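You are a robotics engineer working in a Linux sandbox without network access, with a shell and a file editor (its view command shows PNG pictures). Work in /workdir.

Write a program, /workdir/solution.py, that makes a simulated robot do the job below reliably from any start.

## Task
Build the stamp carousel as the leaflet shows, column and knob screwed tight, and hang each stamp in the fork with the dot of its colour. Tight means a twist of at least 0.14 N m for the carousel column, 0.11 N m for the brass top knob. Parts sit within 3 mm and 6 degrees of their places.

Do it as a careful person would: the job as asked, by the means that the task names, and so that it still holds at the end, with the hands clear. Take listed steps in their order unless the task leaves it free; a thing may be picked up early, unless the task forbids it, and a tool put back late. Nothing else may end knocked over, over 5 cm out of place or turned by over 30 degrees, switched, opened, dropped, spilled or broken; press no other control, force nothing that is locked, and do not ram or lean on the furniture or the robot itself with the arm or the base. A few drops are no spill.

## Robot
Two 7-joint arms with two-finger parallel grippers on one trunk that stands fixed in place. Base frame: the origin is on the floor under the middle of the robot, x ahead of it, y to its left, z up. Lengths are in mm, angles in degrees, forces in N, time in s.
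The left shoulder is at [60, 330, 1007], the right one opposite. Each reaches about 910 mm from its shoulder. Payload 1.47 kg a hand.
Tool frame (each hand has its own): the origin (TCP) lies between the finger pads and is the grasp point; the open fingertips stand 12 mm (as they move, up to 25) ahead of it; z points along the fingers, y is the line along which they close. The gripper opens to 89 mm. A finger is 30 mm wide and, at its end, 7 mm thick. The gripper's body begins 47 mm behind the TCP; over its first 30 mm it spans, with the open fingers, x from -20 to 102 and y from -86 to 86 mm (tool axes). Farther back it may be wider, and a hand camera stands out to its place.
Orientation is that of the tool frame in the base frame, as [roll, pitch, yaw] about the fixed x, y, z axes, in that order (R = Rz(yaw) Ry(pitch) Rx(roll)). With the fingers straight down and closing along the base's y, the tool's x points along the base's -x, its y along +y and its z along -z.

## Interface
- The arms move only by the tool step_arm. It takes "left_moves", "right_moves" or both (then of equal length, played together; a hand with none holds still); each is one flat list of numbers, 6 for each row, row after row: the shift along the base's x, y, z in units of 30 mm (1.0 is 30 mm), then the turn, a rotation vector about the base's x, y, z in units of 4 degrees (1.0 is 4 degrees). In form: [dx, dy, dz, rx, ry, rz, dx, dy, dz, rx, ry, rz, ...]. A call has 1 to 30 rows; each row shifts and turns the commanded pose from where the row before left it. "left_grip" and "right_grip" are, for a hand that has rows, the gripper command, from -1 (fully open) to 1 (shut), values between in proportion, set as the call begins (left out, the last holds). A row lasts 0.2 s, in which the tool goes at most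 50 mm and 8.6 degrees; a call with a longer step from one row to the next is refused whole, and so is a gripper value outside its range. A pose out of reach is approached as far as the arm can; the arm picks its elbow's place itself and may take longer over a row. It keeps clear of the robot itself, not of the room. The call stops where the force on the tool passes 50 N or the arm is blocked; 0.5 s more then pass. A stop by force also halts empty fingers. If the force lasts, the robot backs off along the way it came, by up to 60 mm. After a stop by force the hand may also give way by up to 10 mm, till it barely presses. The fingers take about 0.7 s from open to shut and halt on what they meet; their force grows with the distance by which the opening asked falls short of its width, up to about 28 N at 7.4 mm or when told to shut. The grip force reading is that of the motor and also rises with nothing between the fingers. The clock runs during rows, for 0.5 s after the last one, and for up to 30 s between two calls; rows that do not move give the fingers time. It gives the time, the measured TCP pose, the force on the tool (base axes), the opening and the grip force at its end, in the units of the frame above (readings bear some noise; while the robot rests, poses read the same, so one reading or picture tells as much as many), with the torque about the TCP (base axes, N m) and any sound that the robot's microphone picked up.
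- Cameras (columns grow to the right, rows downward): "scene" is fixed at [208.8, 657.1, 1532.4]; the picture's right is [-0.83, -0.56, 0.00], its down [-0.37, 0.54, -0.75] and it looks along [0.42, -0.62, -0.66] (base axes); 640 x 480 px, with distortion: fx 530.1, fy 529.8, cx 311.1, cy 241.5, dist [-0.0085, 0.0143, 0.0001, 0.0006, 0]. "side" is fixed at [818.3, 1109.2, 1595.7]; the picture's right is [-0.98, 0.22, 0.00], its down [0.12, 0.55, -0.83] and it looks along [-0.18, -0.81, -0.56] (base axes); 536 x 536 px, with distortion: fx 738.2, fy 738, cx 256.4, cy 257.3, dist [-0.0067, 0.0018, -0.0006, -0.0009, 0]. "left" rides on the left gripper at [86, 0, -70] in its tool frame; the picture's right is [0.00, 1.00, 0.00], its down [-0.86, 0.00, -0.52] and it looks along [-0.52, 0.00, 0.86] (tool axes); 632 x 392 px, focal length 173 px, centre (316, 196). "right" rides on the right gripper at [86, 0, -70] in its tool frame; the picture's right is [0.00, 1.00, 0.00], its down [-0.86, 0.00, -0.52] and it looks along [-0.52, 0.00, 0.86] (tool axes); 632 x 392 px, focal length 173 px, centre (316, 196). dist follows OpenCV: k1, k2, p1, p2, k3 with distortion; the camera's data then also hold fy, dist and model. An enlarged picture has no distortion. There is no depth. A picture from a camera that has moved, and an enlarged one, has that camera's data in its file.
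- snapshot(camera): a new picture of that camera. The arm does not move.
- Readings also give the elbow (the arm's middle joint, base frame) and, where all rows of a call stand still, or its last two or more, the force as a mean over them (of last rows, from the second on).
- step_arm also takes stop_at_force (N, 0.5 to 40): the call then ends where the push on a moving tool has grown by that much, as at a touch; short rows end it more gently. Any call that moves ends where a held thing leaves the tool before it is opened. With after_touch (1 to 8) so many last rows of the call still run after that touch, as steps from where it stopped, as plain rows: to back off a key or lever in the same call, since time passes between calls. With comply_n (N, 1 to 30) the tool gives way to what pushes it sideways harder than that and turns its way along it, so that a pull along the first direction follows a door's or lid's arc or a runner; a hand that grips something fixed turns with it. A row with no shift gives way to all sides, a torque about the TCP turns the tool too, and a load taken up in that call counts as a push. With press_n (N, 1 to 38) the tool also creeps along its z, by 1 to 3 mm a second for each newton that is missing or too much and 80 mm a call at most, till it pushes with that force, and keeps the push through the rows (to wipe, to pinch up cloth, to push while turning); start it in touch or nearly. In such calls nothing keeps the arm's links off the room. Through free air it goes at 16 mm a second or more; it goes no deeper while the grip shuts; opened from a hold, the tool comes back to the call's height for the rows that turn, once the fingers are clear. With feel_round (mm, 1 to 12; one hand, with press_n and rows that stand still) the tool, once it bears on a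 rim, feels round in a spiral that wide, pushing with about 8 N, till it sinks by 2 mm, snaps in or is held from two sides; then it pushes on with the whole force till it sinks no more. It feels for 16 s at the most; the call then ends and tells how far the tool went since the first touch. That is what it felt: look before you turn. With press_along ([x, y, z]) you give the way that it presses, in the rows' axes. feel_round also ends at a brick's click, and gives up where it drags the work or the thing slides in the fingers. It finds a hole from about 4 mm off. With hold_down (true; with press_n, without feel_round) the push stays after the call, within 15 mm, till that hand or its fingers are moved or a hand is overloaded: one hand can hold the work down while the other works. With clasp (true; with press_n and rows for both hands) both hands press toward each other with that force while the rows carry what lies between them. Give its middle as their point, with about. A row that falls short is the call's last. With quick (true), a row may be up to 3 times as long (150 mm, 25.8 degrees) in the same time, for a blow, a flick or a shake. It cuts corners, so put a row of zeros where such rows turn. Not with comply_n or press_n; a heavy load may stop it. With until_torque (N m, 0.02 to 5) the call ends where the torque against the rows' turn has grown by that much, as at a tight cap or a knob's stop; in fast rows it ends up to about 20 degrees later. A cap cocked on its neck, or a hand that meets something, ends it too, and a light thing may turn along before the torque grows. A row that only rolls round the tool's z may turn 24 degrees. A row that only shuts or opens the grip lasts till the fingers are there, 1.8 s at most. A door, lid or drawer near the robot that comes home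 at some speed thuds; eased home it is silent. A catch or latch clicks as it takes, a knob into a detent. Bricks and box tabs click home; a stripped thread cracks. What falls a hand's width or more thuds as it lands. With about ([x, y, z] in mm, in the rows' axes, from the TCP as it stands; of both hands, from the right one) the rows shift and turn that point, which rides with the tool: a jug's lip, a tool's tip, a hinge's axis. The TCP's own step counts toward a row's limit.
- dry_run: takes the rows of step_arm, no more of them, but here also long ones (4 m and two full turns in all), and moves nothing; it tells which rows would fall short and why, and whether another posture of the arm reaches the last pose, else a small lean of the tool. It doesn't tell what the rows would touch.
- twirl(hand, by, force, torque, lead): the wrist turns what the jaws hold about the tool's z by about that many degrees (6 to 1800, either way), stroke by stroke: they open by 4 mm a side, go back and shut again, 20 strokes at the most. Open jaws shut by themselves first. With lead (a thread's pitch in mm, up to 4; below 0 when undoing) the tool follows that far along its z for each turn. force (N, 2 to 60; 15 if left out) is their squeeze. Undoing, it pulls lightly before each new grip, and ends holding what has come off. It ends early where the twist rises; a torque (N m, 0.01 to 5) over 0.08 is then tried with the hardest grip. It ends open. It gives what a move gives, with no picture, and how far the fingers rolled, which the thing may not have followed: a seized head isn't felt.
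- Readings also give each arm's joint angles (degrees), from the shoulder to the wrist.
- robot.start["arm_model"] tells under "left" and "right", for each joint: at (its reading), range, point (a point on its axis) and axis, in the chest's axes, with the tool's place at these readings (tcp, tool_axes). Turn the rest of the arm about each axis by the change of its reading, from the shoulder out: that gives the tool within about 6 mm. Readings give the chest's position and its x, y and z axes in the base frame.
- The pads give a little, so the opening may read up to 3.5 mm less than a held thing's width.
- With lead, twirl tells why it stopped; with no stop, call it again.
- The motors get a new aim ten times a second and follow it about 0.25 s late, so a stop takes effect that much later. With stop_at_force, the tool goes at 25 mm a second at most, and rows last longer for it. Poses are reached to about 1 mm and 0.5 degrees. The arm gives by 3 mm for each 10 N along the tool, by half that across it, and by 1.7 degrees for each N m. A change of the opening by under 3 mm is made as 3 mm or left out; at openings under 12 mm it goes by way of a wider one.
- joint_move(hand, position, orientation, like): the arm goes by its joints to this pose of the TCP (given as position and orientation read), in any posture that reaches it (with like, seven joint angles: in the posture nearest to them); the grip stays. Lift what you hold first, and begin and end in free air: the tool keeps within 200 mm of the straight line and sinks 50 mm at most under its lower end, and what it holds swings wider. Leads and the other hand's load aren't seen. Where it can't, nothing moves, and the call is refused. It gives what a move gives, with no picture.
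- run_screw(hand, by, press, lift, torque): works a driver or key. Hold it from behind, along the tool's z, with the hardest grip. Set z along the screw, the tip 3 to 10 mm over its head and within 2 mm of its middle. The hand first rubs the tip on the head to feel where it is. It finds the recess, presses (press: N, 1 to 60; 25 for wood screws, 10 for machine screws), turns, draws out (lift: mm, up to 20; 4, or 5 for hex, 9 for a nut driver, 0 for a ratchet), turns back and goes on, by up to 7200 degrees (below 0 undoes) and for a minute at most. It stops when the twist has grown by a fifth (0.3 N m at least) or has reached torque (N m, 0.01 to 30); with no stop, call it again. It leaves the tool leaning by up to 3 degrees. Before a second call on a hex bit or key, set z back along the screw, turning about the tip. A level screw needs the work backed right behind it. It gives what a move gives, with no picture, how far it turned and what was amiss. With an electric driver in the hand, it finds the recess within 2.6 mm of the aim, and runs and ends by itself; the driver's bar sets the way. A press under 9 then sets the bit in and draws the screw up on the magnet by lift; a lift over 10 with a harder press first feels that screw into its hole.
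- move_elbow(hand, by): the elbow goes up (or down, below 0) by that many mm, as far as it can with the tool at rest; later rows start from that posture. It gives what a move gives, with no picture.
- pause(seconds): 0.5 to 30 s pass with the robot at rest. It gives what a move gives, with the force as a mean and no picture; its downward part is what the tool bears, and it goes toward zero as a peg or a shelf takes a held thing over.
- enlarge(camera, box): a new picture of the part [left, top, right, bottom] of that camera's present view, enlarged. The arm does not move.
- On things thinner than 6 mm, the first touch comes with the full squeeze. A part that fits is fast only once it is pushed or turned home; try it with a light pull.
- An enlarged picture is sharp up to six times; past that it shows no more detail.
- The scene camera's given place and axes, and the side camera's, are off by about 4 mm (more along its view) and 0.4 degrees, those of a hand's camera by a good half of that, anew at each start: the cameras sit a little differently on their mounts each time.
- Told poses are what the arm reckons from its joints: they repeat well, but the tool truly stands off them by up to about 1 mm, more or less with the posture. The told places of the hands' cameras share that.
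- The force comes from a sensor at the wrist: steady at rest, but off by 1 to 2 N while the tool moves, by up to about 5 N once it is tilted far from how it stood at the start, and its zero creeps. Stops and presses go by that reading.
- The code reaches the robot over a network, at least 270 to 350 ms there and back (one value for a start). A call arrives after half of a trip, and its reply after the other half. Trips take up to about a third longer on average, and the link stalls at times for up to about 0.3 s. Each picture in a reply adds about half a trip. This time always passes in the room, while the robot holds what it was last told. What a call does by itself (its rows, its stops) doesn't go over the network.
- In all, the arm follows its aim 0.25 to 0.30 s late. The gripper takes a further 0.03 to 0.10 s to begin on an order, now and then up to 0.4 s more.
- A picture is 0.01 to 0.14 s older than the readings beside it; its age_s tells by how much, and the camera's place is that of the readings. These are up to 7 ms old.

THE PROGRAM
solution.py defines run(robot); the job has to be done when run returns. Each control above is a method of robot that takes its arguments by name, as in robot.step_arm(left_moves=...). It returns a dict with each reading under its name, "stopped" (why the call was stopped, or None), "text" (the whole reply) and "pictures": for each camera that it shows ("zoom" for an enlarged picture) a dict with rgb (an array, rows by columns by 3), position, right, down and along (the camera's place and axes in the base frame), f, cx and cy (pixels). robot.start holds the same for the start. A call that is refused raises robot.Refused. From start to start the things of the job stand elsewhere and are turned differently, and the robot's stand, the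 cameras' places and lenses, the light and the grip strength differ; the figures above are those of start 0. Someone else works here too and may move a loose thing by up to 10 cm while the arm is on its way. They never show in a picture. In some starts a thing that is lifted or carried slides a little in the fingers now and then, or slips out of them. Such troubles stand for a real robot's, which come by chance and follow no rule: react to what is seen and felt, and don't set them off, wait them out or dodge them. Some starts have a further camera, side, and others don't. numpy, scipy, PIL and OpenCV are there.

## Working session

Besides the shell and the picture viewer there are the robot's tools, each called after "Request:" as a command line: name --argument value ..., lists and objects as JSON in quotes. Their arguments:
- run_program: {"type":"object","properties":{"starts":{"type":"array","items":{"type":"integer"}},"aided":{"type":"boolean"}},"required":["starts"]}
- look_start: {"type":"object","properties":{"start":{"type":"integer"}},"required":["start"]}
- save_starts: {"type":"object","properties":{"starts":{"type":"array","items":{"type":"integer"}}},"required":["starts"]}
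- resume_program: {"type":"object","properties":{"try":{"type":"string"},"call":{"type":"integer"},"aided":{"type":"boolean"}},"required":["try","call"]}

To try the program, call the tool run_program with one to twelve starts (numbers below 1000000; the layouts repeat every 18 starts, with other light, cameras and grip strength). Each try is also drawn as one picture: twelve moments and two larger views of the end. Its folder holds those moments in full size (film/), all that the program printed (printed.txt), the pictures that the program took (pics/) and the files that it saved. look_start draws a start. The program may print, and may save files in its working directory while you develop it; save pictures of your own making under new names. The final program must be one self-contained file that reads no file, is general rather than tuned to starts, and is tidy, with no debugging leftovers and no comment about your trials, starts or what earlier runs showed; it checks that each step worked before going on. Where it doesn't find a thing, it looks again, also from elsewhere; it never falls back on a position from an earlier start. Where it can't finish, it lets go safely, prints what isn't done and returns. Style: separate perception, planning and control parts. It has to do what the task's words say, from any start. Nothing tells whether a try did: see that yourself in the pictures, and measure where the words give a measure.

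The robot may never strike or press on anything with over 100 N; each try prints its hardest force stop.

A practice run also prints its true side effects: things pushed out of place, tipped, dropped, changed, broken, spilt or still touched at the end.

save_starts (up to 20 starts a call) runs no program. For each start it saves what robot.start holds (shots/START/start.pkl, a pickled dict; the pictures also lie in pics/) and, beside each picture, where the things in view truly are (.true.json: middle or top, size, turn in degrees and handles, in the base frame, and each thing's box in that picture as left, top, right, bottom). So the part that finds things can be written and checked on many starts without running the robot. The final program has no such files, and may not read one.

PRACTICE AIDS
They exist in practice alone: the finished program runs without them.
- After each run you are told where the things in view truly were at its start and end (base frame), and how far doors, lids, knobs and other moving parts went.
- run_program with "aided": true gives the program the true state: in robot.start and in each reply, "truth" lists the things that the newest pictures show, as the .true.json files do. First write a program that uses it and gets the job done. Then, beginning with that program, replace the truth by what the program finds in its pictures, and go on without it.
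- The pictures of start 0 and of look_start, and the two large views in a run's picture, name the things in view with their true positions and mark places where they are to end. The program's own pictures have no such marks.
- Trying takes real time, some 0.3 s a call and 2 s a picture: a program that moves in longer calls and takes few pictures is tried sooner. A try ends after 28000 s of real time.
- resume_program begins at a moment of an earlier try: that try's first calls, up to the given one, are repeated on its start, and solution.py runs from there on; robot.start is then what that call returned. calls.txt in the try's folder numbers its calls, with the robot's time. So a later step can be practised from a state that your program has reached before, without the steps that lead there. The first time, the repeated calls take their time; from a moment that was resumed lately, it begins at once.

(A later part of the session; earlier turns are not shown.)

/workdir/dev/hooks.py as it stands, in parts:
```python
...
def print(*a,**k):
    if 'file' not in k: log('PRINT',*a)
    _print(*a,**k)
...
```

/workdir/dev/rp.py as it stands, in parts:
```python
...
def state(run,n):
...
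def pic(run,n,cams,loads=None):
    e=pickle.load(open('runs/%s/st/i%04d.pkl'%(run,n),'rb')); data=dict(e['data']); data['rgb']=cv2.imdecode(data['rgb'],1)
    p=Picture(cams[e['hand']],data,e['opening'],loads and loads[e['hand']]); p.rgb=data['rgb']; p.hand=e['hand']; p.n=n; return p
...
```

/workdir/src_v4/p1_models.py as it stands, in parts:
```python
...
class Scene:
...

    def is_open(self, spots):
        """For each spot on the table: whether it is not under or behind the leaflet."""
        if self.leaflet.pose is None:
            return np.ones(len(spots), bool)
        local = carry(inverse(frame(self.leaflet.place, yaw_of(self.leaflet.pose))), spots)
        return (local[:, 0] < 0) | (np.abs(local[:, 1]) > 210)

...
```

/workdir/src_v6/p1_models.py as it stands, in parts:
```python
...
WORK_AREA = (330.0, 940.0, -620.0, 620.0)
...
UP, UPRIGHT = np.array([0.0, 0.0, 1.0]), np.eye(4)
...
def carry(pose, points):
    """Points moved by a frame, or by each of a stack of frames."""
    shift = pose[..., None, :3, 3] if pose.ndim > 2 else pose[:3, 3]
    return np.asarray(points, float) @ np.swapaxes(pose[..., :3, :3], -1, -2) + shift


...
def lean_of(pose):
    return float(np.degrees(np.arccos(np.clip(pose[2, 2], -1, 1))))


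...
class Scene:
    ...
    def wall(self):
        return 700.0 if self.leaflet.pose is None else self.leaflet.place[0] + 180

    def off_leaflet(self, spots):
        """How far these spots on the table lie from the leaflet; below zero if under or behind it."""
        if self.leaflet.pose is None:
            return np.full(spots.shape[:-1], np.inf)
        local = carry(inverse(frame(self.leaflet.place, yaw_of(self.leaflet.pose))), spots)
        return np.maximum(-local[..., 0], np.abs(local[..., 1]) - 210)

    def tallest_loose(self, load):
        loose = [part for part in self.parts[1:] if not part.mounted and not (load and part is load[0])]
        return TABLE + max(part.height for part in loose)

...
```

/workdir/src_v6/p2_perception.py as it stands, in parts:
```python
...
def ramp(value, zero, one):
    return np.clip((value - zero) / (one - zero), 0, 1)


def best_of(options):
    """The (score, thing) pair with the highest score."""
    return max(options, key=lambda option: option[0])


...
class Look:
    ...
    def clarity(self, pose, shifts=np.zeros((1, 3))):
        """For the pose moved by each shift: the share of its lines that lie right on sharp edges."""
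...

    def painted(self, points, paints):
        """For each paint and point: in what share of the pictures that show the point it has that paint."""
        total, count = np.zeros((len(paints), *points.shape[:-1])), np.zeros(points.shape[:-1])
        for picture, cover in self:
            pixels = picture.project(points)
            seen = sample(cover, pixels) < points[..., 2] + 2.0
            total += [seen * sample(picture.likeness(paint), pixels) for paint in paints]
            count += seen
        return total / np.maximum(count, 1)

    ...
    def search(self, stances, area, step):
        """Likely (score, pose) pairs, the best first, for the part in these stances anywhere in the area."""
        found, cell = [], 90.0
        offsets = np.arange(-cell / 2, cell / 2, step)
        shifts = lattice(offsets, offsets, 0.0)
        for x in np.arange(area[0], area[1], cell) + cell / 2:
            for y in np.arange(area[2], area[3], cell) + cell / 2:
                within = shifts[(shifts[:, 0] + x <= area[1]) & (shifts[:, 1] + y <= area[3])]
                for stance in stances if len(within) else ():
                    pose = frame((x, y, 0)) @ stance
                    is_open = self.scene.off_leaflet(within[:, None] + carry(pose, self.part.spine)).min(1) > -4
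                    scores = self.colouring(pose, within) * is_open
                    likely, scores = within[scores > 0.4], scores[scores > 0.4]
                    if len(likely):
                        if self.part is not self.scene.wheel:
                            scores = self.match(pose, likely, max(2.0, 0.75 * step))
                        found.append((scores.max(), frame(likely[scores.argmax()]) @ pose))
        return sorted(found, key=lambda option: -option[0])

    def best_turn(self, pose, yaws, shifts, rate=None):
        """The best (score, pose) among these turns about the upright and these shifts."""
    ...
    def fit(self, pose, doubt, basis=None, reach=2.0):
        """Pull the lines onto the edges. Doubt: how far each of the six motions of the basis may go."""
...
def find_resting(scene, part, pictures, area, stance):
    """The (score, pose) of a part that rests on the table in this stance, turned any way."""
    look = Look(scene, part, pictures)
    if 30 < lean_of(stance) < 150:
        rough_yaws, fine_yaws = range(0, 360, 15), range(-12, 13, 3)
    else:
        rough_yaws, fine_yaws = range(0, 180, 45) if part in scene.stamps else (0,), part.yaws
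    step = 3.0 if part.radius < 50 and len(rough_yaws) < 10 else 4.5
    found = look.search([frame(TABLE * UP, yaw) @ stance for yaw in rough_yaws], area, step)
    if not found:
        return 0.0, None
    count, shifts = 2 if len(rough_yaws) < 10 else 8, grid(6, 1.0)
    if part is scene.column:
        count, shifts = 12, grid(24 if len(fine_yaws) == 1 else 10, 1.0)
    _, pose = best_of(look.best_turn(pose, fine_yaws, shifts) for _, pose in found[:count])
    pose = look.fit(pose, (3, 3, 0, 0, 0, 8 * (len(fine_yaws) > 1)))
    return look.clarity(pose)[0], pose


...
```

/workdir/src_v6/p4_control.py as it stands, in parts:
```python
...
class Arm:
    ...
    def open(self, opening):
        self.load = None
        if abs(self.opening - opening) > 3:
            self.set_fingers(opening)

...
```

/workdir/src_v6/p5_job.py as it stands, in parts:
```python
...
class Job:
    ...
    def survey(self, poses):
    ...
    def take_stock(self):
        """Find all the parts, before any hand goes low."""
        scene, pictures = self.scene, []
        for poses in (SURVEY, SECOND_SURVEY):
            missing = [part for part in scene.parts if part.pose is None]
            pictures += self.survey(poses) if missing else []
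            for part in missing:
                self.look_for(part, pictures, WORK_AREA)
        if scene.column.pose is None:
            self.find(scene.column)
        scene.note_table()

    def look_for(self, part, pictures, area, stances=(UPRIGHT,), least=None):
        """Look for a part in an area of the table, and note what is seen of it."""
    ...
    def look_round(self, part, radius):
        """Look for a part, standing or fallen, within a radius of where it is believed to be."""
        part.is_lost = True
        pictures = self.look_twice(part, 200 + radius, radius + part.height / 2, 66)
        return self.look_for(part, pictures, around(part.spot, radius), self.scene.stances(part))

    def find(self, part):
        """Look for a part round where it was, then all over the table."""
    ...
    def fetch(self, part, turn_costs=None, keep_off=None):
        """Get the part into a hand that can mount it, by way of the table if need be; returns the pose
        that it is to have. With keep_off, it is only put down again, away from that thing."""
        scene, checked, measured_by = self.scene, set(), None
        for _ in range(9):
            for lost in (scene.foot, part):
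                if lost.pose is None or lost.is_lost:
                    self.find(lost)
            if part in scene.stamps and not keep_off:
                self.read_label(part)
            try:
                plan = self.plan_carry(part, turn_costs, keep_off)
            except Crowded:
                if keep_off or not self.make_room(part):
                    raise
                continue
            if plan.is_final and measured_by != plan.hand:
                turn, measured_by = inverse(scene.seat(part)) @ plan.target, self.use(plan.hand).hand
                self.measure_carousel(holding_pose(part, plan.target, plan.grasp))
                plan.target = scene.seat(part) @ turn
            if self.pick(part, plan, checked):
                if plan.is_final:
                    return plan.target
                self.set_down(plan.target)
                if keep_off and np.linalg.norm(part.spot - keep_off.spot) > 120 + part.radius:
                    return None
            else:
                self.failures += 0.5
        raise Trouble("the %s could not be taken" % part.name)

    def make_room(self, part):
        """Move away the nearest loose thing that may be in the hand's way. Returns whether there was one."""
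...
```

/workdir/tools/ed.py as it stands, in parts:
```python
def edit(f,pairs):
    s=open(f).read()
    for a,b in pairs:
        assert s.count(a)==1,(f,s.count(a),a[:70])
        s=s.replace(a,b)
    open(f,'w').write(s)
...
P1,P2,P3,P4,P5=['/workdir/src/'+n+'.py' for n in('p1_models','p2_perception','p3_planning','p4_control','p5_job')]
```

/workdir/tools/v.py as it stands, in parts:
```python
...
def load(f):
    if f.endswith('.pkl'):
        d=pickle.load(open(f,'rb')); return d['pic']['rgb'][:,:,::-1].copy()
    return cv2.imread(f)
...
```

View /workdir/runs/021_start78/film.png

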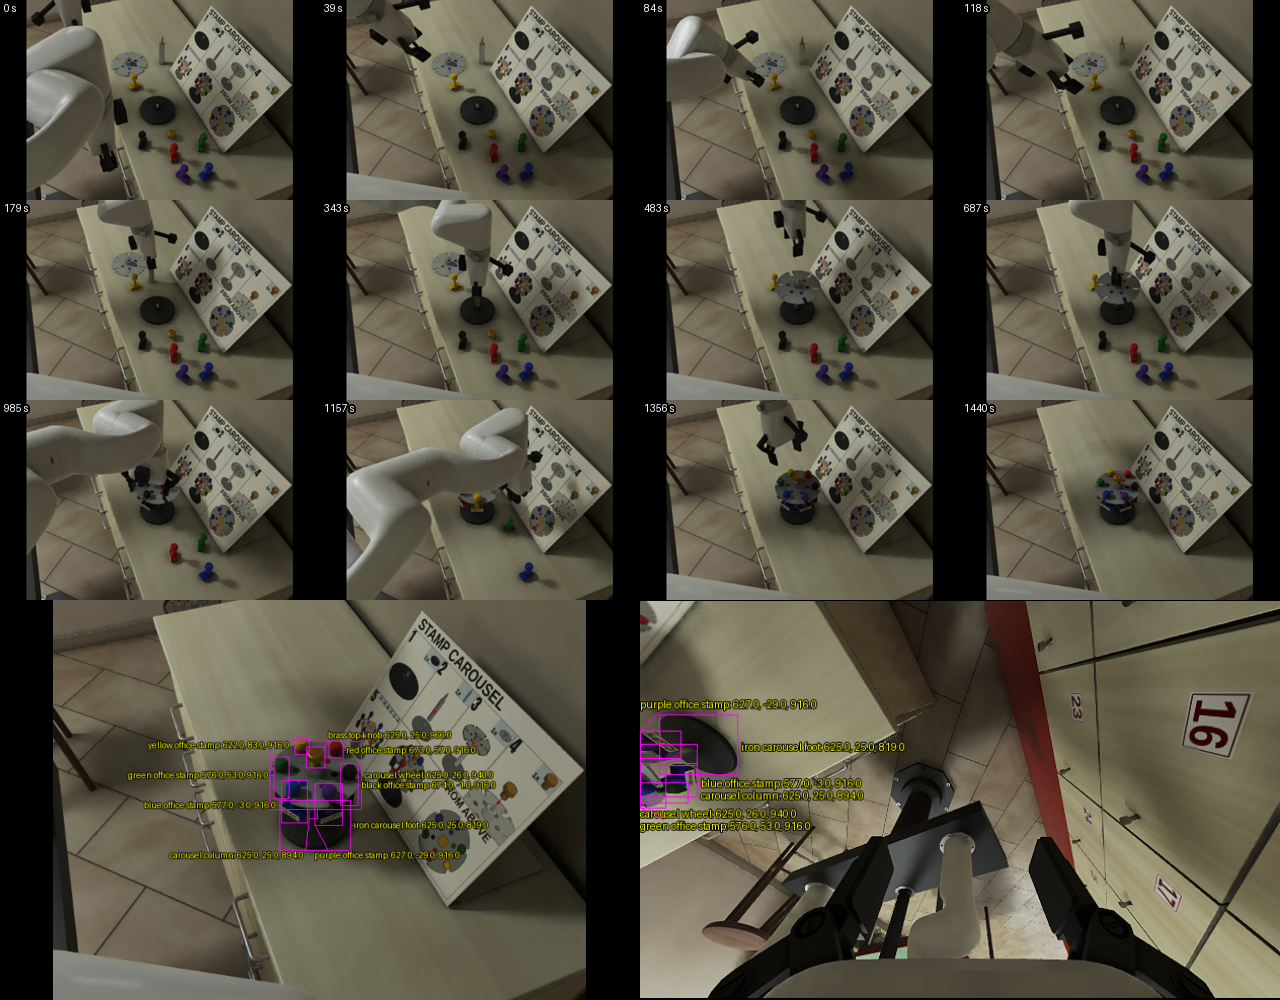

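```bash
cd /workdir; python3 - <<'E'
exec(open('/workdir/dev/rp.py').read())
S,cams,loads,T,by=state('021_start83',96)
print(S.leaflet.place,S.wall())
import glob,json
for k in range(18):
    d=json.load(open(glob.glob('shots/%d/pics/*scene.true.json'%k)[0]))
    L=[t for t in d['things'] if 'leaflet' in t['name']]
    xs=[t['centre'][0] for t in d['things'] if 'leaflet' not in t['name']]
    print(k,min(xs),max(xs),L and (L[0]['centre'],L[0]['size']))
E
cat src/p3_planning.py | head -330
```

```text
[ 702.7  -153.45  804.  ] 882.6985592702711
0 521.0 790.0 []
1 465.0 717.0 []
2 556.0 765.0 []
3 469.0 740.0 []
4 393.0 729.0 []
5 468.0 801.0 []
6 528.0 734.0 []
7 431.0 679.0 ([770.0, 186.0, 933.0], [420.0, 193.0, 265.0])
8 486.0 714.0 []
9 494.0 740.0 []
10 431.0 749.0 []
11 480.0 805.0 []
12 498.0 701.0 []
13 520.0 862.0 []
14 519.0 812.0 []
15 511.0 797.0 []
16 470.0 730.0 ([820.0, -58.0, 933.0], [420.0, 193.0, 265.0])
17 523.0 742.0 []

# ======================================================================================
# Planning: reach, clearance, routes, viewpoints, grasps and resting spots
# ======================================================================================

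WRIST_BACK, WRIST_ASIDE, UPPER_ARM, FOREARM, REACH = 246.4, 76.0, 297.6, 351.2, 640.0
AMPLE = 30.0                    # clearances are counted up to this
LEANS = (0, 10, 20, 30, 40, 50)
SPINS = np.arange(0, 360, 15)
ENTRY_RING, ENTRY_LIFT = 100.0, 10.0    # where a stamp begins its way into the fork
FORK_TURN = 60.0                        # the most by which a stamp is turned while it is in its fork
CARRY_HEIGHTS = (23, 42, 64, 90, 120, 150, 180, 215)    # of a part's underside over the table
# What a part can catch on, from the top down: the height over its seat, and how near it must be to pass.
RIMS = {"column": ((14.0, 0.6),), "wheel": ((33.0, 2.3), (22.0, 0.4)), "knob": ((11.0, 0.6),)}


class Crowded(Trouble):
    """No hand can get at a part as things stand."""


class Posture:
    """The arm's shape at a stack of hand poses, with the elbow up."""

    def __init__(self, hand, poses):
        tool = tool_frame(poses)
        along = tool[:, :3, 2]
        flange = tool[:, :3, 3] - WRIST_BACK * along - SHOULDERS[hand]
        forearm = unit(flange * (1, 1, 0)) - 0.05 * UP
        for _ in range(3):
            outward = unit(forearm - dot(forearm, along) * along)
            wrist = flange - WRIST_ASIDE * outward
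            span = np.linalg.norm(wrist, axis=1, keepdims=True)
            bend = np.arccos(np.clip((FOREARM ** 2 + span ** 2 - UPPER_ARM ** 2) / (2 * FOREARM * span), -1, 1))
            pitch = np.arcsin(wrist[:, 2:] / span) - bend - np.radians(12.75)
            level = unit(wrist * (1, 1, 0))
            forearm = level * np.cos(pitch) + UP * np.sin(pitch)
        self.span, self.level, self.forearm, self.wrist = span[:, 0], level, forearm, wrist + SHOULDERS[hand]
        self.wrist_bend = np.degrees(np.arccos(np.clip(dot(forearm, along)[:, 0], -1, 1)))
        self.wrist_roll = np.degrees(np.arccos(np.clip(dot(outward, tool[:, :3, 0])[:, 0], -1, 1)))
        bent_to = unit(along - dot(along, forearm) * forearm)
        overhand = dot(bent_to, level * np.sin(pitch) - UP * np.cos(pitch))[:, 0] > 0.2
        self.regular = (self.wrist_bend > 14) & overhand & (self.span > 280)
        self.reachable = self.regular & (self.span < REACH) & (self.wrist_roll < 150)

    @property
    def strain(self):
        return (2 * ramp(self.span, REACH - 25, REACH) + 2 * ramp(self.wrist_roll, 100, 150)
                + self.wrist_roll / 180 + 2 * ramp(self.wrist_bend, 30, 14))


def bearing(hand, place):
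    return np.degrees(np.arctan2(place[1] - SHOULDERS[hand][1], place[0] - SHOULDERS[hand][0]))


def unwound(hand, q):
    """The same pose with its azimuth within half a turn of the arm's own direction."""
    toward = bearing(hand, q)
    return np.r_[q[:3], toward + wrap(q[3] - toward), q[4]]


def within_reach(hand, poses):
    """The poses drawn toward the shoulder by as much as they lie out of reach."""
    poses = np.array(poses, float)
    for _ in range(3):
        posture = Posture(hand, poses)
        poses[:, :3] -= posture.level * 1.05 * np.maximum(posture.span - REACH, 0)[:, None]
    return poses


def loaded_skin(opening, load):
    skin = hand_skin(int(round(opening)))
    return np.concatenate([skin, carry(load[1], load[0].skin)]) if load else skin


def clearance(scene, hand, poses, opening, load=None, without=()):
    """For each pose: the least gap between hand, forearm or load and all that stands about."""
    if len(poses) > 100:
        return np.concatenate([clearance(scene, hand, poses[k:k + 100], opening, load, without)
                               for k in range(0, len(poses), 100)])
    skin, posture = loaded_skin(opening, load), Posture(hand, poses)
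    forearm = posture.wrist[:, None] - posture.forearm[:, None] * np.arange(0, 240, 30)[:, None]
    points = np.concatenate([carry(tool_frame(poses), skin), forearm], 1)
    girth = np.tile(np.r_[np.zeros(len(skin)), np.full(forearm.shape[1], 58.0)], len(poses))
    owner = np.repeat(np.arange(len(poses)), points.shape[1])
    points = points.reshape(-1, 3)
    bottom = points[:, 2] - girth
    gaps = np.minimum(bottom.reshape(len(poses), -1).min(1) - scene.floor(), AMPLE)
    for part in scene.placed([*without, load and load[0]]):
        corners = carry(part.pose, np.concatenate([solid.corners for solid in part.bulk]))
        low, high = corners.min(0) - AMPLE, corners.max(0) + AMPLE
        near = np.flatnonzero(bottom < high[2])
        for axis in (1, 0):
            along = points[near, axis]
            near = near[(along + girth[near] > low[axis]) & (along - girth[near] < high[axis])]
        if len(near):
            local = carry(inverse(part.pose), points[near])
            np.minimum.at(gaps, owner[near], np.min([s.distance(local) for s in part.bulk], 0) - girth[near])
    walls = np.minimum(scene.wall() - points[:, 0], SIDE_ROOM - np.abs(points[:, 1])) - girth
    return np.minimum(gaps, walls.reshape(len(poses), -1).min(1))


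def measure(poses, stride, swing):
    """The length walked along these poses, in steps of so many mm or degrees."""
    steps = np.diff(poses, axis=0)
    lengths = np.maximum(np.linalg.norm(steps[:, :3], axis=1) / stride, np.hypot(steps[:, 3], steps[:, 4]) / swing)
    return np.r_[0, np.cumsum(lengths + 1e-9)]


def resample(poses, walked, stops):
    return np.stack([np.interp(stops, walked, column) for column in np.transpose(poses)], -1)


def refine(corners):
    """Poses close enough together for checking the clearance along a route."""
    walked = measure(corners, 9, 4)
    return resample(corners, walked, np.linspace(0, walked[-1], int(walked[-1]) + 3))


def stepped_back(scene, q, distance):
    """The pose moved away from the carousel, if it is so low and near that the wheel may overhang the hand."""
    if not scene.wheel.mounted or q[2] > TABLE + WHEEL_SEAT or detour(q[:3], [scene.foot.place]) > 190:
        return q
    return shifted(q, distance * unit(on_table(q) - scene.foot.spot))


def plan_route(scene, hand, start, goal, opening, load=None):
    """Poses from start to goal: up, across and down, where possible over all the loose things."""
    goal = unwound(hand, goal)
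    hang = start[2] - carry(tool_frame(start), loaded_skin(opening, load))[:, 2].min()
    is_far = np.linalg.norm(goal[:2] - start[:2]) > 40
    wanted = min(20.0, clearance(scene, hand, np.array([start, goal]), opening, load).min() - 1)
    routes = []
    for rise, inward, back in itertools.product((0, 25, 50, 80, 120, 170, 230), (0, 90, 180), (0, 60)):
        height, below = max(start[2], goal[2]) + rise, [stepped_back(scene, q, back) for q in (start, goal)]
        if back and np.allclose(below, [start, goal]):
            continue
        above = [np.r_[q[:2], height, q[3:]] for q in below]
        middle = shifted((above[0] + above[1]) / 2, (-inward, 0, 0))
        corners = np.array([start, below[0], above[0], middle, above[1], below[1], goal])
        too_low = max(0.0, scene.tallest_loose(load) + 15 + hang - height) * is_far
        off_table = max(0.0, -scene.inland(middle)) if load else 0.0
        routes.append((measure(corners, 1, np.inf)[-1] + 4 * (too_low + off_table), corners))
    if not is_far:
        routes.append((0.0, np.array([start, goal])))
    best = (-np.inf, None)
    for _, corners in sorted(routes, key=lambda route: route[0]):
        poses = refine(corners)
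        poses[1:-1] = within_reach(hand, poses[1:-1])
        if Posture(hand, poses[1:-1]).regular.all():
            gap = clearance(scene, hand, poses[1:-1], opening, load).min()
            if gap >= wanted:
                return poses
            best = best_of([best, (gap, poses)])
    if best[0] < min(4.0, wanted):
        raise Trouble("there is no free way for the %s hand" % hand)
    return best[1]


def has_route(scene, hand, start, goal, width, load):
    try:
        plan_route(scene, hand, unwound(hand, start), goal, width, load)
    except Trouble:
        return False
    return True


def drop_risk(scene, part, spots, heights=0.0):
    """How badly the part may end up if it falls at these spots: off the table, or against the leaflet."""
    scatter = 10 + 0.3 * (heights + part.height / 2)
    return (40 * np.exp(-np.maximum(scene.inland(spots) + 25, 0) / scatter)
            + 12 * np.exp(-np.maximum(scene.off_leaflet(spots), 0) / scatter / 1.5))


def cheapest_path(points, costs, first, last):
    """The flat indices along the cheapest path through a lattice with a cost for each mm; or None."""
    index, points, costs = np.arange(costs.size).reshape(costs.shape), points.reshape(-1, 3), costs.ravel()
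    padded = np.pad(index, 1, constant_values=-1)
    neighbours = [np.roll(padded, step, (0, 1, 2))[1:-1, 1:-1, 1:-1] for step in itertools.product((-1, 0, 1), repeat=3)]
    starts, ends = np.tile(index.ravel(), len(neighbours)), np.ravel(neighbours)
    usable = (ends > starts) & np.isfinite(costs[starts] + costs[ends])
    starts, ends = starts[usable], ends[usable]
    weights = (np.linalg.norm(points[starts] - points[ends], axis=1) + 0.1) * (costs[starts] + costs[ends])
    graph = coo_matrix((weights, (starts, ends)), shape=(costs.size, costs.size))
    onward, path = dijkstra(graph, directed=False, indices=last, return_predecessors=True)[1], [first]
    while path[-1] >= 0 and path[-1] != last:
        path.append(onward[path[-1]])
    return path if path[-1] == last else None


def plan_low_route(scene, hand, start, goal, opening, load):
    """Poses from start to goal that keep the load low, round the other things and off the table's edges."""
    goal = unwound(hand, goal)
    way = (goal - start)[:3] * (1, 1, 0)
    count = int(round(np.linalg.norm(way) / 22))
    if count == 0:
        return plan_route(scene, hand, start, goal, opening, load)
    ground = TABLE + start[2] - carry(tool_frame(start) @ load[1], load[0].corners)[:, 2].min()
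    levels = [z for z in ground + np.array(CARRY_HEIGHTS) if min(abs(z - start[2]), abs(z - goal[2])) > 8]
    levels = np.unique([start[2], goal[2], *levels])
    ahead, aside, up = np.meshgrid(np.arange(-3, count + 4) / count, np.arange(-8, 9) * 22, levels, indexing="ij")
    points = start[:3] + np.stack([ahead, aside, up - start[2]], -1) @ [way, unit(np.cross(UP, way)), UP]
    gone, left = (np.linalg.norm(points - q[:3], axis=-1).ravel() for q in (start, goal))
    poses = np.c_[points.reshape(-1, 3), start[3:] + np.outer(gone / (gone + left), goal[3:] - start[3:])]
    ends, posture = [gone.argmin(), left.argmin()], Posture(hand, poses)
    usable = posture.regular & (posture.span < REACH + 3) & (gone + left < 22 * count + 420)
    usable[ends], gaps = True, np.full(len(poses), -np.inf)
    gaps[usable] = clearance(scene, hand, poses[usable], opening, load)
    least = min(6.0, gaps[ends].min() - 1)
    heights = np.maximum(poses[:, 2] - ground, 0)
    beside = np.min([detour(poses[:, :3], [part.spot]) - part.radius for part in scene.placed([scene.leaflet])], 0)
    overhang = ramp(beside - load[0].radius, 25, 0) * ramp(heights, CARRY_HEIGHTS[0], 64)
    costs = 1 + heights / 15 + drop_risk(scene, load[0], poses[:, :3], heights) + 12 * overhang + 25 * ramp(gaps, 17, 5)
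    costs[gaps < least] = np.inf
    for _ in range(12):
        path = cheapest_path(points, costs.reshape(ahead.shape), *ends)
        if path is None:
            break
        route = refine(poses[path])
        gaps = clearance(scene, hand, route, opening, load)
        if gaps.min() >= least:
            return route
        nearest = np.argsort(np.linalg.norm(poses[path, :3] - route[gaps.argmin(), :3], axis=1))[:2]
        costs[np.take(path, nearest)] *= 3
    return plan_route(scene, hand, start, goal, opening, load)


def slant(direction, slope):
    """The unit vector that rises at a slope toward a direction."""
    return heading(direction) * np.cos(np.radians(slope)) + UP * np.sin(np.radians(slope))


def plan_viewpoint(scene, hand, view, part, wish, distance, tilts, sight=None, sides=()):
    """A hand pose from which the camera sees the part well, turned and tilted much as wished.

    The camera stands over the part, unless the wished direction of the part in the picture
    (down, right) is given as sight, or the sides from which it should be seen."""
    targets = carry(part.pose, part.landmarks)
    middle = (targets.min(0) + targets.max(0)) / 2
    options = np.array(list(itertools.product(
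        (0, -25, 25, -50, 50, -90, 90, -130, 130), tilts, (1, 1.2, 1.45, 1.8),
        (-42, -34, -26, -14, 0), (0, -20, 20, -40, 40))), float)
    turn, tilt, far, down, right = options.T
    poses = np.c_[np.zeros((len(options), 3)), wish[3] + turn, tilt]
    eyes = tool_frame(poses) @ CAMERA_MOUNT
    rays = unit(np.c_[np.tan(np.radians(right)), np.tan(np.radians(down)), np.ones(len(options))])
    rays = np.einsum("nij,nj->ni", eyes[:, :3, :3], rays)
    poses[:, :3] = middle - distance * far[:, None] * rays - eyes[:, :3, 3]
    posture = Posture(hand, poses)
    cost = np.abs(turn) / 25 + np.abs(tilt - wish[4]) / 10 + 6 * (far - 1) + posture.strain / 2
    if sight:
        cost += np.hypot(down - sight[0], right - sight[1]) / 10
    elif sides:
        cost += 90 * (1 + (rays @ np.transpose(sides)).min(1)) + np.abs(right) / 30
    else:
        cost += 12 * (1 + rays[:, 2]) + np.abs(right) / 20
    is_over_all = poses[:, 2] > scene.tallest_loose(None) + 40
    order = [k for k in np.argsort(cost) if posture.reachable[k] and (is_over_all[k] or not sides)]
    best = (np.inf, None)
    for first in range(0, len(order), 30):
        batch = order[first:first + 30]
        for k, gap in zip(batch, clearance(scene, hand, poses[batch], view.opening, view.load)):
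            if cost[k] >= best[0]:
                return best[1]
            if gap > 15:
                trial = View(view.camera, tool_frame(poses[k]), view.opening, view.load)
                hidden = 1 - trial.shows(trial.cover(scene, part), targets).mean()
                best = min(best, (cost[k] + 20 * hidden, poses[k]), key=lambda option: option[0])
    if best[1] is None:
        raise Trouble("the %s hand can't get a view of the %s" % (hand, part.name))
    return best[1]


def opening_for(part, width=None):
    """How far the fingers open for a part that stands, or for one that lies and is this wide."""
    return part.width + 22.0 if width is None else min(width + 16.0, 89.0)


def hover_for(part):
    """How far over its grasp the hand waits and looks."""
    return 55.0 if part.pose is not None and part.is_fallen else part.height - part.lowest_tip + 28.0


def grasp_frame(part, lean, spin):
    """The part's frame in the tool's, held as deep as the fingertips' lower corner allows."""
    sine, cosine = np.sin(np.radians(lean)), np.cos(np.radians(lean))
    aside = -10 * sine
    depth = FINGERTIP - (part.grip_height - part.lowest_tip - (12 + aside) * sine) / cosine
    tool = tool_frame((0, 0, part.grip_height, spin, lean)) @ frame((-aside, 0, -min(depth, FINGERTIP - 3)))
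    return inverse(tool)


def holding_pose(part, pose, grasp):
    """The hand pose that brings the held part to this pose; exact at the point where it joins."""
    joint = np.array([0, 0, STAMP_HANG - 10 if part.name.endswith("stamp") else 0.0])
    q = tool_pose(pose @ inverse(grasp))
    return shifted(q, carry(pose, joint) - carry(tool_frame(q) @ grasp, joint))


def stage_costs(scene, hand, part, poses, stages, spare=0.0, caution=0.0, opening=None):
    """The cost of working at each pose, infinite where it can't be done.

    The stages are the shifts from the pose that the hand must reach too. Spare is reach kept in
    reserve, caution the cost of a close shave."""
    cost, opening = (poses[:, 4] / 10) ** 2, opening_for(part) if opening is None else opening
    for shift in stages:
        posture = Posture(hand, poses + np.r_[shift, 0, 0])
        cost = cost + np.where(posture.reachable & (posture.span < REACH - spare), posture.strain / len(stages), np.inf)
    for shift in stages:
        alive = np.flatnonzero(np.isfinite(cost))
        if len(alive):
            gaps = clearance(scene, hand, poses[alive] + np.r_[shift, 0, 0], opening, without=[part])
            tightness = 4 * ramp(gaps, 20, 0) / len(stages) + caution * ramp(gaps, 7, 1)
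            cost[alive] += np.where(gaps > 1.0 + spare / 8, tightness, np.inf)
    return cost


def grasp_costs(scene, hand, part, pose, stages, leans, **options):
    """stage_costs for each lean (rows) and spin (columns) of the hand on the part at this pose."""
    cost = np.full((len(LEANS), len(SPINS)), np.inf)
    for row, lean in enumerate(LEANS):
        if lean in leans:
            poses = np.array([tool_pose(pose @ inverse(grasp_frame(part, lean, spin))) for spin in SPINS])
            cost[row] = stage_costs(scene, hand, part, poses, stages, **options)
    return cost


def table_costs(scene, hand, part, pose, spare=0.0):
    return grasp_costs(scene, hand, part, pose, [0 * UP, hover_for(part) * UP], LEANS, spare=spare, caution=25)
```

```bash
cd /workdir; tail -n +331 src/p3_planning.py
```

```text
def entry_shift(scene, seat):
    """From a stamp's seat to where it begins its way in."""
    return unit((seat[:3, 3] - scene.wheel.place) * (1, 1, 0)) * (ENTRY_RING - FORK_RING) + ENTRY_LIFT * UP


def seat_costs(scene, hand, part):
    seat = scene.seat(part)
    if part in scene.stamps:
        stages = [0 * UP, entry_shift(scene, seat), entry_shift(scene, seat) + 55 * UP, 35 * UP]
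        return grasp_costs(scene, hand, part, seat, stages, LEANS[:4])
    stages = [0 * UP, (RIMS[part.name][0][0] + 12) * UP]
    return grasp_costs(scene, hand, part, seat, stages, LEANS[:3] if part is scene.wheel else (0,))


def is_fork_in_reach(scene, stamp):
    return any(np.isfinite(seat_costs(scene, hand, stamp)).any() for hand in SHOULDERS)


def room(scene, part, spots):
    """For each spot on the table: how far it is from the other things, and from where stamps will hang."""
    gaps = [np.linalg.norm((spots - scene.foot.place)[..., :2], axis=-1) - 105,
            np.linalg.norm((spots - scene.loading_spot())[..., :2], axis=-1) - 10,
            scene.off_leaflet(spots)]
    for other in scene.placed(without=[part, scene.leaflet]):
        gaps += [np.linalg.norm((spots - point)[..., :2], axis=-1) - other.radius
                 for point in carry(other.pose, other.spine)]
    return np.min(gaps, 0)


def detour(spots, places):
    return sum(np.linalg.norm((spots - place)[..., :2], axis=-1) for place in places)


def free_spots(scene, part, *near):
    """(drawback, spot) for the free spots on the table, the best first: safe, and near to these places."""
    spots = grid(620, 22) + (WORK_AREA[0], 0, TABLE)
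    spots = spots[scene.inland(spots) > min(part.radius, 30)]
    spots = spots[room(scene, part, spots) > part.radius + 25]
    costs = detour(spots, near) / 50 + 0.7 * drop_risk(scene, part, spots)
    return [(costs[k] - costs.min(), spots[k]) for k in np.argsort(costs)]


class Transfer:
    """One carry: which hand takes the part how, and the pose at which it lets go."""

    def __init__(self, hand, grasp, target, is_final=False, width=None):
        self.hand, self.grasp, self.target, self.is_final = hand, grasp, target, is_final
        self.width = width      # between the fingers, of a part that lies


def turn_table(first, second):
    """Costs of two works with one grasp, by (lean, spin at the first, turn of the part between)."""
    return np.stack([first + np.roll(second, -k, 1) for k in range(len(SPINS))], -1)


def cheapest(costs, hands):
    """(cost, hand, lean, spin, turn) of the least entry among the hands' turn tables."""
    index = np.unravel_index(np.argmin(costs), costs.shape)
    return costs[index], hands[index[0]], LEANS[index[1]], SPINS[index[2]], SPINS[index[3]]


def plan_transfer(scene, part, turn_costs, bias, keep_off=None):
    """The next carry of a part: to its seat if one grasp does for both ends, else to a spot between.

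    turn_costs rates each turn of the part on its seat, bias each (hand, lean, spin). With keep_off,
    the part only has to get away from that thing."""
    hands = list(SHOULDERS)
    takes = [table_costs(scene, hand, part, part.pose) + bias[k] for k, hand in enumerate(hands)]
    best = (np.inf, None)
    goal = scene.loading_spot() if part in scene.stamps else scene.foot.spot
    spots = free_spots(scene, part, part.spot, goal, goal)
    if keep_off:
        spots = [(cost, spot) for cost, spot in spots if np.linalg.norm(spot - keep_off.spot) > 125 + part.radius]
    else:
        seat = scene.seat(part)
        puts = [seat_costs(scene, hand, part) for hand in hands]
        cost, hand, lean, spin, turn = cheapest(np.array(list(map(turn_table, takes, puts))) + turn_costs, hands)
        best = (cost, Transfer(hand, grasp_frame(part, lean, spin), seat @ frame(yaw=turn), True))
    usable = 0
    for drawback, spot in spots:
        if best[0] < 18 + drawback or usable == 30:
            break
        leaves = [table_costs(scene, hand, part, frame(spot), spare=8.0) for hand in hands]
        costs = np.array(list(map(turn_table, takes, leaves)))
        if not keep_off:
            onward = np.array(list(map(turn_table, puts, leaves))).min((0, 1, 2))
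            costs = costs + np.min([np.roll(onward, k) + turn_costs[k] for k in range(len(SPINS))], 0)
        cost, hand, lean, spin, turn = cheapest(costs, hands)
        usable += np.isfinite(cost)
        cost += 14 + drawback
        if cost < best[0]:
            best = (cost, Transfer(hand, grasp_frame(part, lean, spin), frame(spot, turn)))
    if not np.isfinite(best[0]):
        raise Crowded("no grasp can bring the %s to its place" % part.name)
    return best[1]


def rests(scene, hand, load, width, tilt, spots):
    """Poses, the best first, at which the hand at this tilt can put down its load on one of the first spots."""
    part, grasp = load
    tool = tool_frame((0, 0, 0, 0, tilt))
    bottom = carry(tool @ grasp, part.corners)[:, 2].min()
    drop = max(0.0, bottom + 1 - carry(tool, hand_skin(int(width)))[:, 2].min())
    stance = frame((drop - bottom) * UP - carry(tool @ grasp, part.balance * UP) * (1, 1, 0)) @ tool @ grasp
    turns, found = np.array([frame(yaw=azimuth) @ stance for azimuth in SPINS]), []
    for drawback, spot in spots if drop < 6 else ():
        targets = frame(spot) @ turns
        poses, spines = np.array([tool_pose(target @ inverse(grasp)) for target in targets]), carry(targets, part.spine)
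        costs = stage_costs(scene, hand, part, poses, [0 * UP, 60 * UP], 8.0, 10, min(width + 22, 89))
        costs += drawback + 0.5 * drop_risk(scene, part, spines).max(1)
        costs[(room(scene, part, spines).min(1) < part.radius + 15) | (scene.inland(spines).min(1) < 10)] = np.inf
        found += [(costs[k], targets[k]) for k in np.argsort(costs)[::3] if np.isfinite(costs[k])]
        if len(found) > 40:
            break
    return [target for _, target in sorted(found, key=lambda option: option[0])]


def plan_rest(scene, hand, q, width, load):
    """A pose on the table near the hand at which it can put down its load, upright if possible."""
    can_stand = abs(load[1][1, 2]) < 0.2
    for tilt in [tool_pose(inverse(load[1]))[4]] * int(can_stand) + [q[4]]:
        for target in rests(scene, hand, load, width, tilt, free_spots(scene, load[0], q[:3], q[:3])):
            return target
    raise Trouble("there is no room to put down the " + load[0].name)


def lying_grasps(scene, part, height, turn):
    """(cost, hand, hand pose, width) for each way to take a fallen part at this place on its axis."""
    along = np.degrees(np.arctan2(part.pose[1, 2], part.pose[0, 2])) + turn
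    width = part.width if part.is_upside_down else part.breadth(height, heading(along + 90))
    azimuths = SPINS[::2] if part.is_upside_down else (along, along + 180)
    options = np.array(list(itertools.product(azimuths, range(-45, 71, 5), (0, 4, 8), (4, 6, 9))), float)
    azimuth, tilt, aside, depth = options.T
    poses = np.c_[np.zeros((len(options), 3)), azimuth, tilt]
    held = np.c_[-np.sign(tilt) * aside, 0 * aside, fingertip(width) - depth]
    poses[:, :3] = carry(part.pose, height * UP) - np.einsum("nij,nj->ni", tool_frame(poses)[:, :3, :3], held)
    skin, found = carry(tool_frame(poses), hand_skin(int(width))), []
    for hand in SHOULDERS:
        costs = stage_costs(scene, hand, part, poses, [0 * UP, hover_for(part) * UP], 0, 10, opening_for(part, width))
        costs += aside / 4 + 24 / depth
        costs[skin[..., 2].min(1) < TABLE + part.heights[0] + 1.5] = np.inf
        best = costs.reshape(-1, 9).argmin(1) + np.arange(0, len(costs), 9)
        found += [(costs[k], hand, poses[k], width) for k in best if np.isfinite(costs[k])]
    return found


def lying_transfers(scene, part, hand, q, width, tilt, spots):
    """The carries in which the hand takes a fallen part at this pose and puts it down at this tilt."""
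    load = part, inverse(tool_frame(q)) @ part.pose
    for target in rests(scene, hand, load, width, tilt, spots):
        if has_route(scene, hand, raised(q, 40), raised(holding_pose(part, target, load[1]), 30), width, load):
            yield Transfer(hand, load[1], target, width=width)


def plan_tipping(scene, part, doubt):
    """A carry in which the hand tips a fallen part upright, or onto its side if it is upside down; or None."""
    options, spots = [], free_spots(scene, part, part.place, part.place)
    for cost, hand, q, width in lying_grasps(scene, part, part.balance, 0):
        way = np.sign(heading(q[3]) @ part.pose[:3, 2])
        tilts = q[4] + np.array((-70, 70) if part.is_upside_down else [way * lean_of(part.pose)])
        options += [(cost + (tilt / 10) ** 2 + doubt(), hand, q, width, tilt) for tilt in tilts if -50 < tilt < 76]
    for _, *option in sorted(options, key=lambda option: option[0])[:8]:
        for plan in lying_transfers(scene, part, *option, spots):
            return plan
    return None


def plan_righting(scene, part, doubt):
    """The next carry of a fallen part: tipping it up, or else laying it where that can be done."""
    plan = plan_tipping(scene, part, doubt)
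    if plan:
        return plan
    spots = [(drawback + 8 * ramp(room(scene, part, spot), 130, 50), spot)
             for drawback, spot in free_spots(scene, part, part.place)[::2]]
    spots.sort(key=lambda option: option[0])
    holds = [(part.balance, 0)] + ([] if part.is_upside_down else part.other_holds)
    options = [(cost + 6 * rank + doubt(), *option) for rank, hold in enumerate(holds)
               for cost, *option in lying_grasps(scene, part, *hold)]
    for _, hand, q, width in sorted(options, key=lambda option: option[0])[:5]:
        for plan in itertools.islice(lying_transfers(scene, part, hand, q, width, q[4], spots), 16):
            fallen, part.pose = part.pose, plan.target
            onward, part.pose = plan_tipping(scene, part, doubt), fallen
            if onward:
                return plan
    raise Crowded("the fallen %s can't be stood up" % part.name)


def plan_retake(scene, part, doubt):
    """The hand and the grasp for a part that is on the carousel, but not as it should be."""
    hands, turn = list(SHOULDERS), yaw_of(scene.seat(part)) - yaw_of(part.pose)
    costs = np.array([seat_costs(scene, hand, part) for hand in hands])
    if part in scene.stamps and scene.misturn(part) < FORK_TURN:
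        costs = costs + np.roll(costs, -int(round(turn / 15)), 2)
    cost, hand, lean, spin, _ = cheapest((costs + doubt(costs.shape))[..., None], hands)
    if not np.isfinite(cost):
        raise Crowded("no hand can get at the " + part.name)
    return hand, grasp_frame(part, lean, spin) @ frame(yaw=-turn)


def plan_loading_side(scene):
    """The side of the carousel on which stamps are best hung: near them, in easy reach, off the table's edges."""
    bare, stamps = Scene(), [stamp for stamp in scene.stamps if stamp.pose is not None]
    bare.leaflet.pose, bare.wheel.pose, bare.table_rim = scene.leaflet.pose, scene.seat(scene.wheel), scene.table_rim
    takes = [np.mean([min(table_costs(bare, hand, stamp, stamp.pose).min(), 20) for stamp in stamps] or 0)
             for hand in SHOULDERS]
    costs = []
    for direction in SPINS:
        bare.forks[COLOURS[0]] = direction
        entry = scene.foot.spot + (ENTRY_RING + 15) * heading(direction)
        puts = [seat_costs(bare, hand, bare.stamps[0]).min() for hand in SHOULDERS]
        way = np.mean([np.linalg.norm(stamp.spot - entry) for stamp in stamps] or 0)
        costs.append(min(np.add(takes, puts)) + drop_risk(scene, bare.stamps[0], entry, 90.0) + way / 25)
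    return SPINS[np.argmin(costs)]


def swung(scene, q, turn):
    """The hand's poses on an arc about the wheel's axis."""
    axis, turns = scene.wheel.place, np.linspace(0, turn, int(abs(turn) / 4) + 2)
    return np.array([np.r_[carry(frame(axis, each), q[:3] - axis), q[3] + each, q[4]] for each in turns])


def plan_wheel_turn(scene, hand, q, stamp, waiting):
    """By how much to turn the wheel with the held stamp, so that a waiting one's fork faces the loading side."""
    options = []
    for turn in np.arange(-90.0, 91.0, 5.0):
        arc = swung(scene, unwound(hand, q), turn)
        poses = np.array([*arc, raised(arc[-1], -ENTRY_LIFT), raised(arc[-1], 30)])
        posture, mounted = Posture(hand, poses), [part for part in scene.placed() if part.mounted]
        is_free = posture.reachable.all() and clearance(scene, hand, poses, opening_for(stamp), without=mounted).min() > 8
        if is_free or turn == 0:
            miss = min(scene.off_loading_side(other, turn) + 30 * other.is_lost for other in waiting)
            options.append((miss / 5 + abs(turn) / 20 + posture.strain[-1], turn))
    return min(options)[1]


def plan_upright(scene, part, hand_now):
    """The hand, and its upright pose on the part's axis, from which it can turn the part both ways."""
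    options = []
    for hand in SHOULDERS:
        q = tool_pose(part.pose @ inverse(grasp_frame(part, 0, 0)))
        q[3:] = bearing(hand, q), 0.0
        poses = np.array([q + (0, 0, 0, turn, 0) for turn in range(-135, 136, 45)])
        cost = stage_costs(scene, hand, part, poses, [0 * UP]).max()
        options.append((cost + 5 * (hand != hand_now), hand, q))
    cost, hand, q = min(options, key=lambda option: option[0])
    if not np.isfinite(cost):
        raise Trouble("no hand can stand upright over the " + part.name)
    return hand, q


class PegSearch:
    """Where a peg may stand from its measured place, given the spots at which the part has caught.

    The gaps tell for each rim, from the top down, how near the part must be to pass it."""

    def __init__(self, gaps):
        self.gaps, self.spots = gaps, grid(3.5, 0.125)
        distance = np.linalg.norm(self.spots, axis=1)
        self.belief = np.exp(-(distance / 0.6) ** 2 / 2) + 0.06 * np.exp(-(distance / 1.4) ** 2 / 2)

    def best_offset(self):
        side = int(np.sqrt(len(self.spots)))
        chance = cv2.GaussianBlur(self.belief.reshape(side, side), (0, 0), 0.7 * self.gaps[-1] / 0.125)
        return self.spots[chance.argmax()]

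    def note_catch(self, offset, rim):
        distance = np.linalg.norm((self.spots - offset)[:, :2], axis=1)
        passes = [0.02 + 0.93 * ramp(distance, 1.25 * gap + 0.1, 0.75 * gap - 0.1) for gap in self.gaps]
        self.belief *= np.prod(passes[:rim] + [1 - passes[rim]], 0)
        self.belief /= self.belief.max()
```

```bash
cd /workdir; cat tools/ed.py; cat > /tmp/e1.py <<'E'
exec(open('tools/ed.py').read())
edit(P1,[('''    def tallest_loose(self, load):''','''    def is_open(self, spots):
        """Whether a part may rest on these spots: neither under the leaflet nor at the wall."""
        farthest = WORK_AREA[1] if self.leaflet.pose is None else self.wall() + 10
        return (self.off_leaflet(spots) > -4) & (spots[..., 0] < farthest)

    def tallest_loose(self, load):''')])
edit(P2,[('''                    is_open = self.scene.off_leaflet(within[:, None] + carry(pose, self.part.spine)).min(1) > -4
''','''                    is_open = self.scene.is_open(within[:, None] + carry(pose, self.part.spine)).all(1)
'''),
('''    _, pose = best_of(look.best_turn(pose, fine_yaws, shifts) for _, pose in found[:count])
    pose = look.fit(pose, (3, 3, 0, 0, 0, 8 * (len(fine_yaws) > 1)))
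    return look.clarity(pose)[0], pose
''','''    poses = [look.best_turn(pose, fine_yaws, shifts)[1] for _, pose in found[:count]]
    pose = look.fit(max(poses, key=look.credit), (3, 3, 0, 0, 0, 8 * (len(fine_yaws) > 1)))
    return look.credit(pose), pose
'''),
('''    def painted(self, points, paints):''','''    def credit(self, pose):
        """The clarity of a pose; none for a lying column whose lines run on past its ends, as a seam's do."""
        own = self.clarity(pose)[0]
        if self.part is not self.scene.column or lean_of(pose) < 30:
            return own
        beyond = self.clarity(pose, np.outer((-1, 1), self.part.height * pose[:3, 2])).max()
        return own * ramp(beyond / (own + 1e-9), 0.8, 0.55)

    def painted(self, points, paints):''')])
edit(P5,[('''            part.is_lost = True
            pictures += self.survey(poses)
            if self.look_for(part, pictures, WORK_AREA, self.scene.stances(part), 0.35) and self.look_round(part, 30):
                return
''','''            pictures += self.survey(poses)
            for stances in ([UPRIGHT], self.scene.stances(part)[1:]):
                part.is_lost = True
                if stances and self.look_for(part, pictures, WORK_AREA, stances, 0.35) and self.look_round(part, 30):
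                    return
'''),
('''                if keep_off or not self.make_room(part):
                    raise
''','''                if keep_off or not self.make_room(part):
                    part.is_lost = True
                    raise
''')])
E
python3 /tmp/e1.py; python3 - <<'E'
exec(open('/workdir/dev/rp.py').read())
run='021_start83'
S,cams,loads,T,by=state(run,92)
S.column.is_lost=True
P=[pic(run,n,cams) for n in (81,84,89,92)]
for st in S.stances(S.column):
    t=time.time(); s,p=find_resting(S,S.column,P,WORK_AREA,st); print(s,p[:3,3],time.time()-t)
S.wall=lambda:2000
s,p=find_resting(S,S.column,P,WORK_AREA,st); print(s,p[:3,3])
E
cat dev/t36.py | head -30; cat dev/t38.py | head -40
```

```text
def edit(f,pairs):
    s=open(f).read()
    for a,b in pairs:
        assert s.count(a)==1,(f,s.count(a),a[:70])
        s=s.replace(a,b)
    open(f,'w').write(s)
def between(f,a,b,new):
    s=open(f).read(); i=s.index(a); j=s.index(b,i) if b else len(s)
    open(f,'w').write(s[:i]+new+s[j:])
P1,P2,P3,P4,P5=['/workdir/src/'+n+'.py' for n in('p1_models','p2_perception','p3_planning','p4_control','p5_job')]
0.5318577450579851 [804.59 199.01 800.  ] 4.34470534324646
0.3047417695253514 [704.31 -10.23 811.  ] 24.343270301818848
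0.0 [930.18 630.29 811.  ]
# collect look_round cases with fallen parts
import re,glob,pickle,os
cases=[]
for run in sorted(glob.glob('runs/01[5679]_*')+glob.glob('runs/02*')):
    if not os.path.isdir(run+'/st'): continue
    have=sorted(int(f[-8:-4]) for f in glob.glob(run+'/st/i*.pkl')); L=open(run+'/log.txt').read().splitlines(); seen=set()
    for i,l in enumerate(L):
        m=re.match(r' *(\d+) +[\d.]+ +> look_round (.*) (\d+)$',l)
        if not m: continue
        n=int(m[1]); ns=[k for k in have if k>n][:2]
        if len(ns)<2: continue
        d=pickle.load(open(run+'/st/p%04d.pkl'%ns[1],'rb')); name=m[2]
        t=d['truth'].get({'wheel':'carousel wheel','column':'carousel column','knob':'brass top knob','foot':'iron carousel foot'}.get(name,name.replace('stamp','office stamp')))
        if not t or t['centre'][2]<790 or 'stamp' not in name: continue
        key=(name,tuple(t['centre']),m[3])
        if key in seen: continue
        seen.add(key); cases.append((run[5:],name,int(m[3]),ns,t)); print(run[5:],name,m[3],ns,t['centre'],t['tilt'],t['yaw'])
pickle.dump(cases,open('dev/lying.pkl','wb'))
exec(open('/workdir/dev/rp.py').read())
V=sys.argv[1]
_tr=Look.traces
def traces(self,picture,pose):
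    r=_tr(self,picture,pose); part=self.part
    if part in self.scene.stamps and lean_of(pose)>30:
        L,D,T=STAMP_BLOCK
        if 'b' in V: r=r+[(*outline(picture,part.solids[:1],pose,1.8),'any')]
        if 'f' in V:
            up=pose[2,:3]
            face=block((-L,L),(np.sign(up[1])*D,),(3,T)) if abs(up[1])>0.7 else block((np.sign(up[0])*L,),(-D,D),(3,T))
            r=r+[(*outline(picture,[face],pose,1.8),'any')]
    return r
Look.traces=traces
if 'c' in V:
    s=src[src.index('def find_resting'):src.index('def find_near')].replace('else 4, grid','else 12, grid'); exec(s)
cases=pickle.load(open('dev/lying.pkl','rb')); m=[]
for k,(run,name,rad,ns,t) in enumerate(cases):
    if t['tilt']==13 or (run=='017_start64' and ns[0] not in (207,287)): continue
    S,cams,loads,T,by=state(run,ns[1])
    st=by[name]; P=[pic(run,n,cams) for n in ns]; st.is_lost=True; t0=time.time()
    f=[find_resting(S,st,P,around(st.spot,rad),s) for s in S.stances(st)]
    sc=[f[i][0]+0.08*(i==0) for i in range(3)]
    b=int(np.argmax(sc)); e=[None if p is None else np.linalg.norm((carry(p,(0,0,37))-t['centre'])[:2]) for _,p in f]
    true={0:0,89:1,99:2}[t['tilt']]; m.append(sc[true]-max(sc[:true]+sc[true+1:]))
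    if true: print(run,name[:6],ns[0],'true',true,'got',b,' '.join('%.2f(%s)'%(s,'-' if x is None else '%.0f'%x) for (s,_),x in zip(f,e)),'OK' if b==true and e[b]<4.5 else 'BAD','%.0fs'%(time.time()-t0))
print(V,'margins',np.round(sorted(m),2))
```

```bash
cd /workdir; grep -l Traceback runs/01[5-9]*/log.txt runs/02*/log.txt 2>/dev/null; awk 'length>120{print FILENAME":"FNR": "length}' src/*.py; cat tools/build.sh; python3 - <<'E'
import ast,glob,re,collections
src=''.join(open(f).read() for f in sorted(glob.glob('/workdir/src/p*.py')))
t=ast.parse(src)
defs=[]
for n in ast.walk(t):
    if isinstance(n,(ast.FunctionDef,ast.ClassDef)): defs.append(n.name)
    if isinstance(n,(ast.Import,ast.ImportFrom)): defs+=[a.asname or a.name for a in n.names]
    if isinstance(n,ast.Attribute) and isinstance(n.ctx,ast.Store): defs.append(n.attr)
for n in t.body:
    if isinstance(n,ast.Assign):
        defs+=[x.id for tt in n.targets for x in ast.walk(tt) if isinstance(x,ast.Name)]
loads=collections.Counter([n.id for n in ast.walk(t) if isinstance(n,ast.Name) and isinstance(n.ctx,ast.Load)]+[n.attr for n in ast.walk(t) if isinstance(n,ast.Attribute) and isinstance(n.ctx,ast.Load)])
print([d for d in sorted(set(defs)) if not loads[d]])
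for f in ast.walk(t):
    if isinstance(f,ast.FunctionDef):
        st={n.id for n in ast.walk(f) if isinstance(n,ast.Name) and isinstance(n.ctx,ast.Store)}|{a.arg for a in f.args.args}
        ld={n.id for n in ast.walk(f) if isinstance(n,ast.Name) and isinstance(n.ctx,ast.Load)}
        if st-ld-{'_','self'}: print(f.name,st-ld-{'_','self'})
E
```

```text
src/p3_planning.py:178: 121
src/p3_planning.py:559: 122
src/p5_job.py:175: 123
src/p5_job.py:441: 122
#!/bin/bash
# build.sh final | dev [STOP] [RESUME tuple]
cd /workdir
cat src/p*.py > solution.py
if [ "$1" = dev ]; then printf '\n_STOP=%s\n_RESUME=%s\n_FAULT=%s\n' "${2:-None}" "${3:-None}" "${4:-None}" >> solution.py; cat dev/hooks.py >> solution.py; fi
python3 -m py_compile solution.py && echo built
['__iter__', 'run']
```

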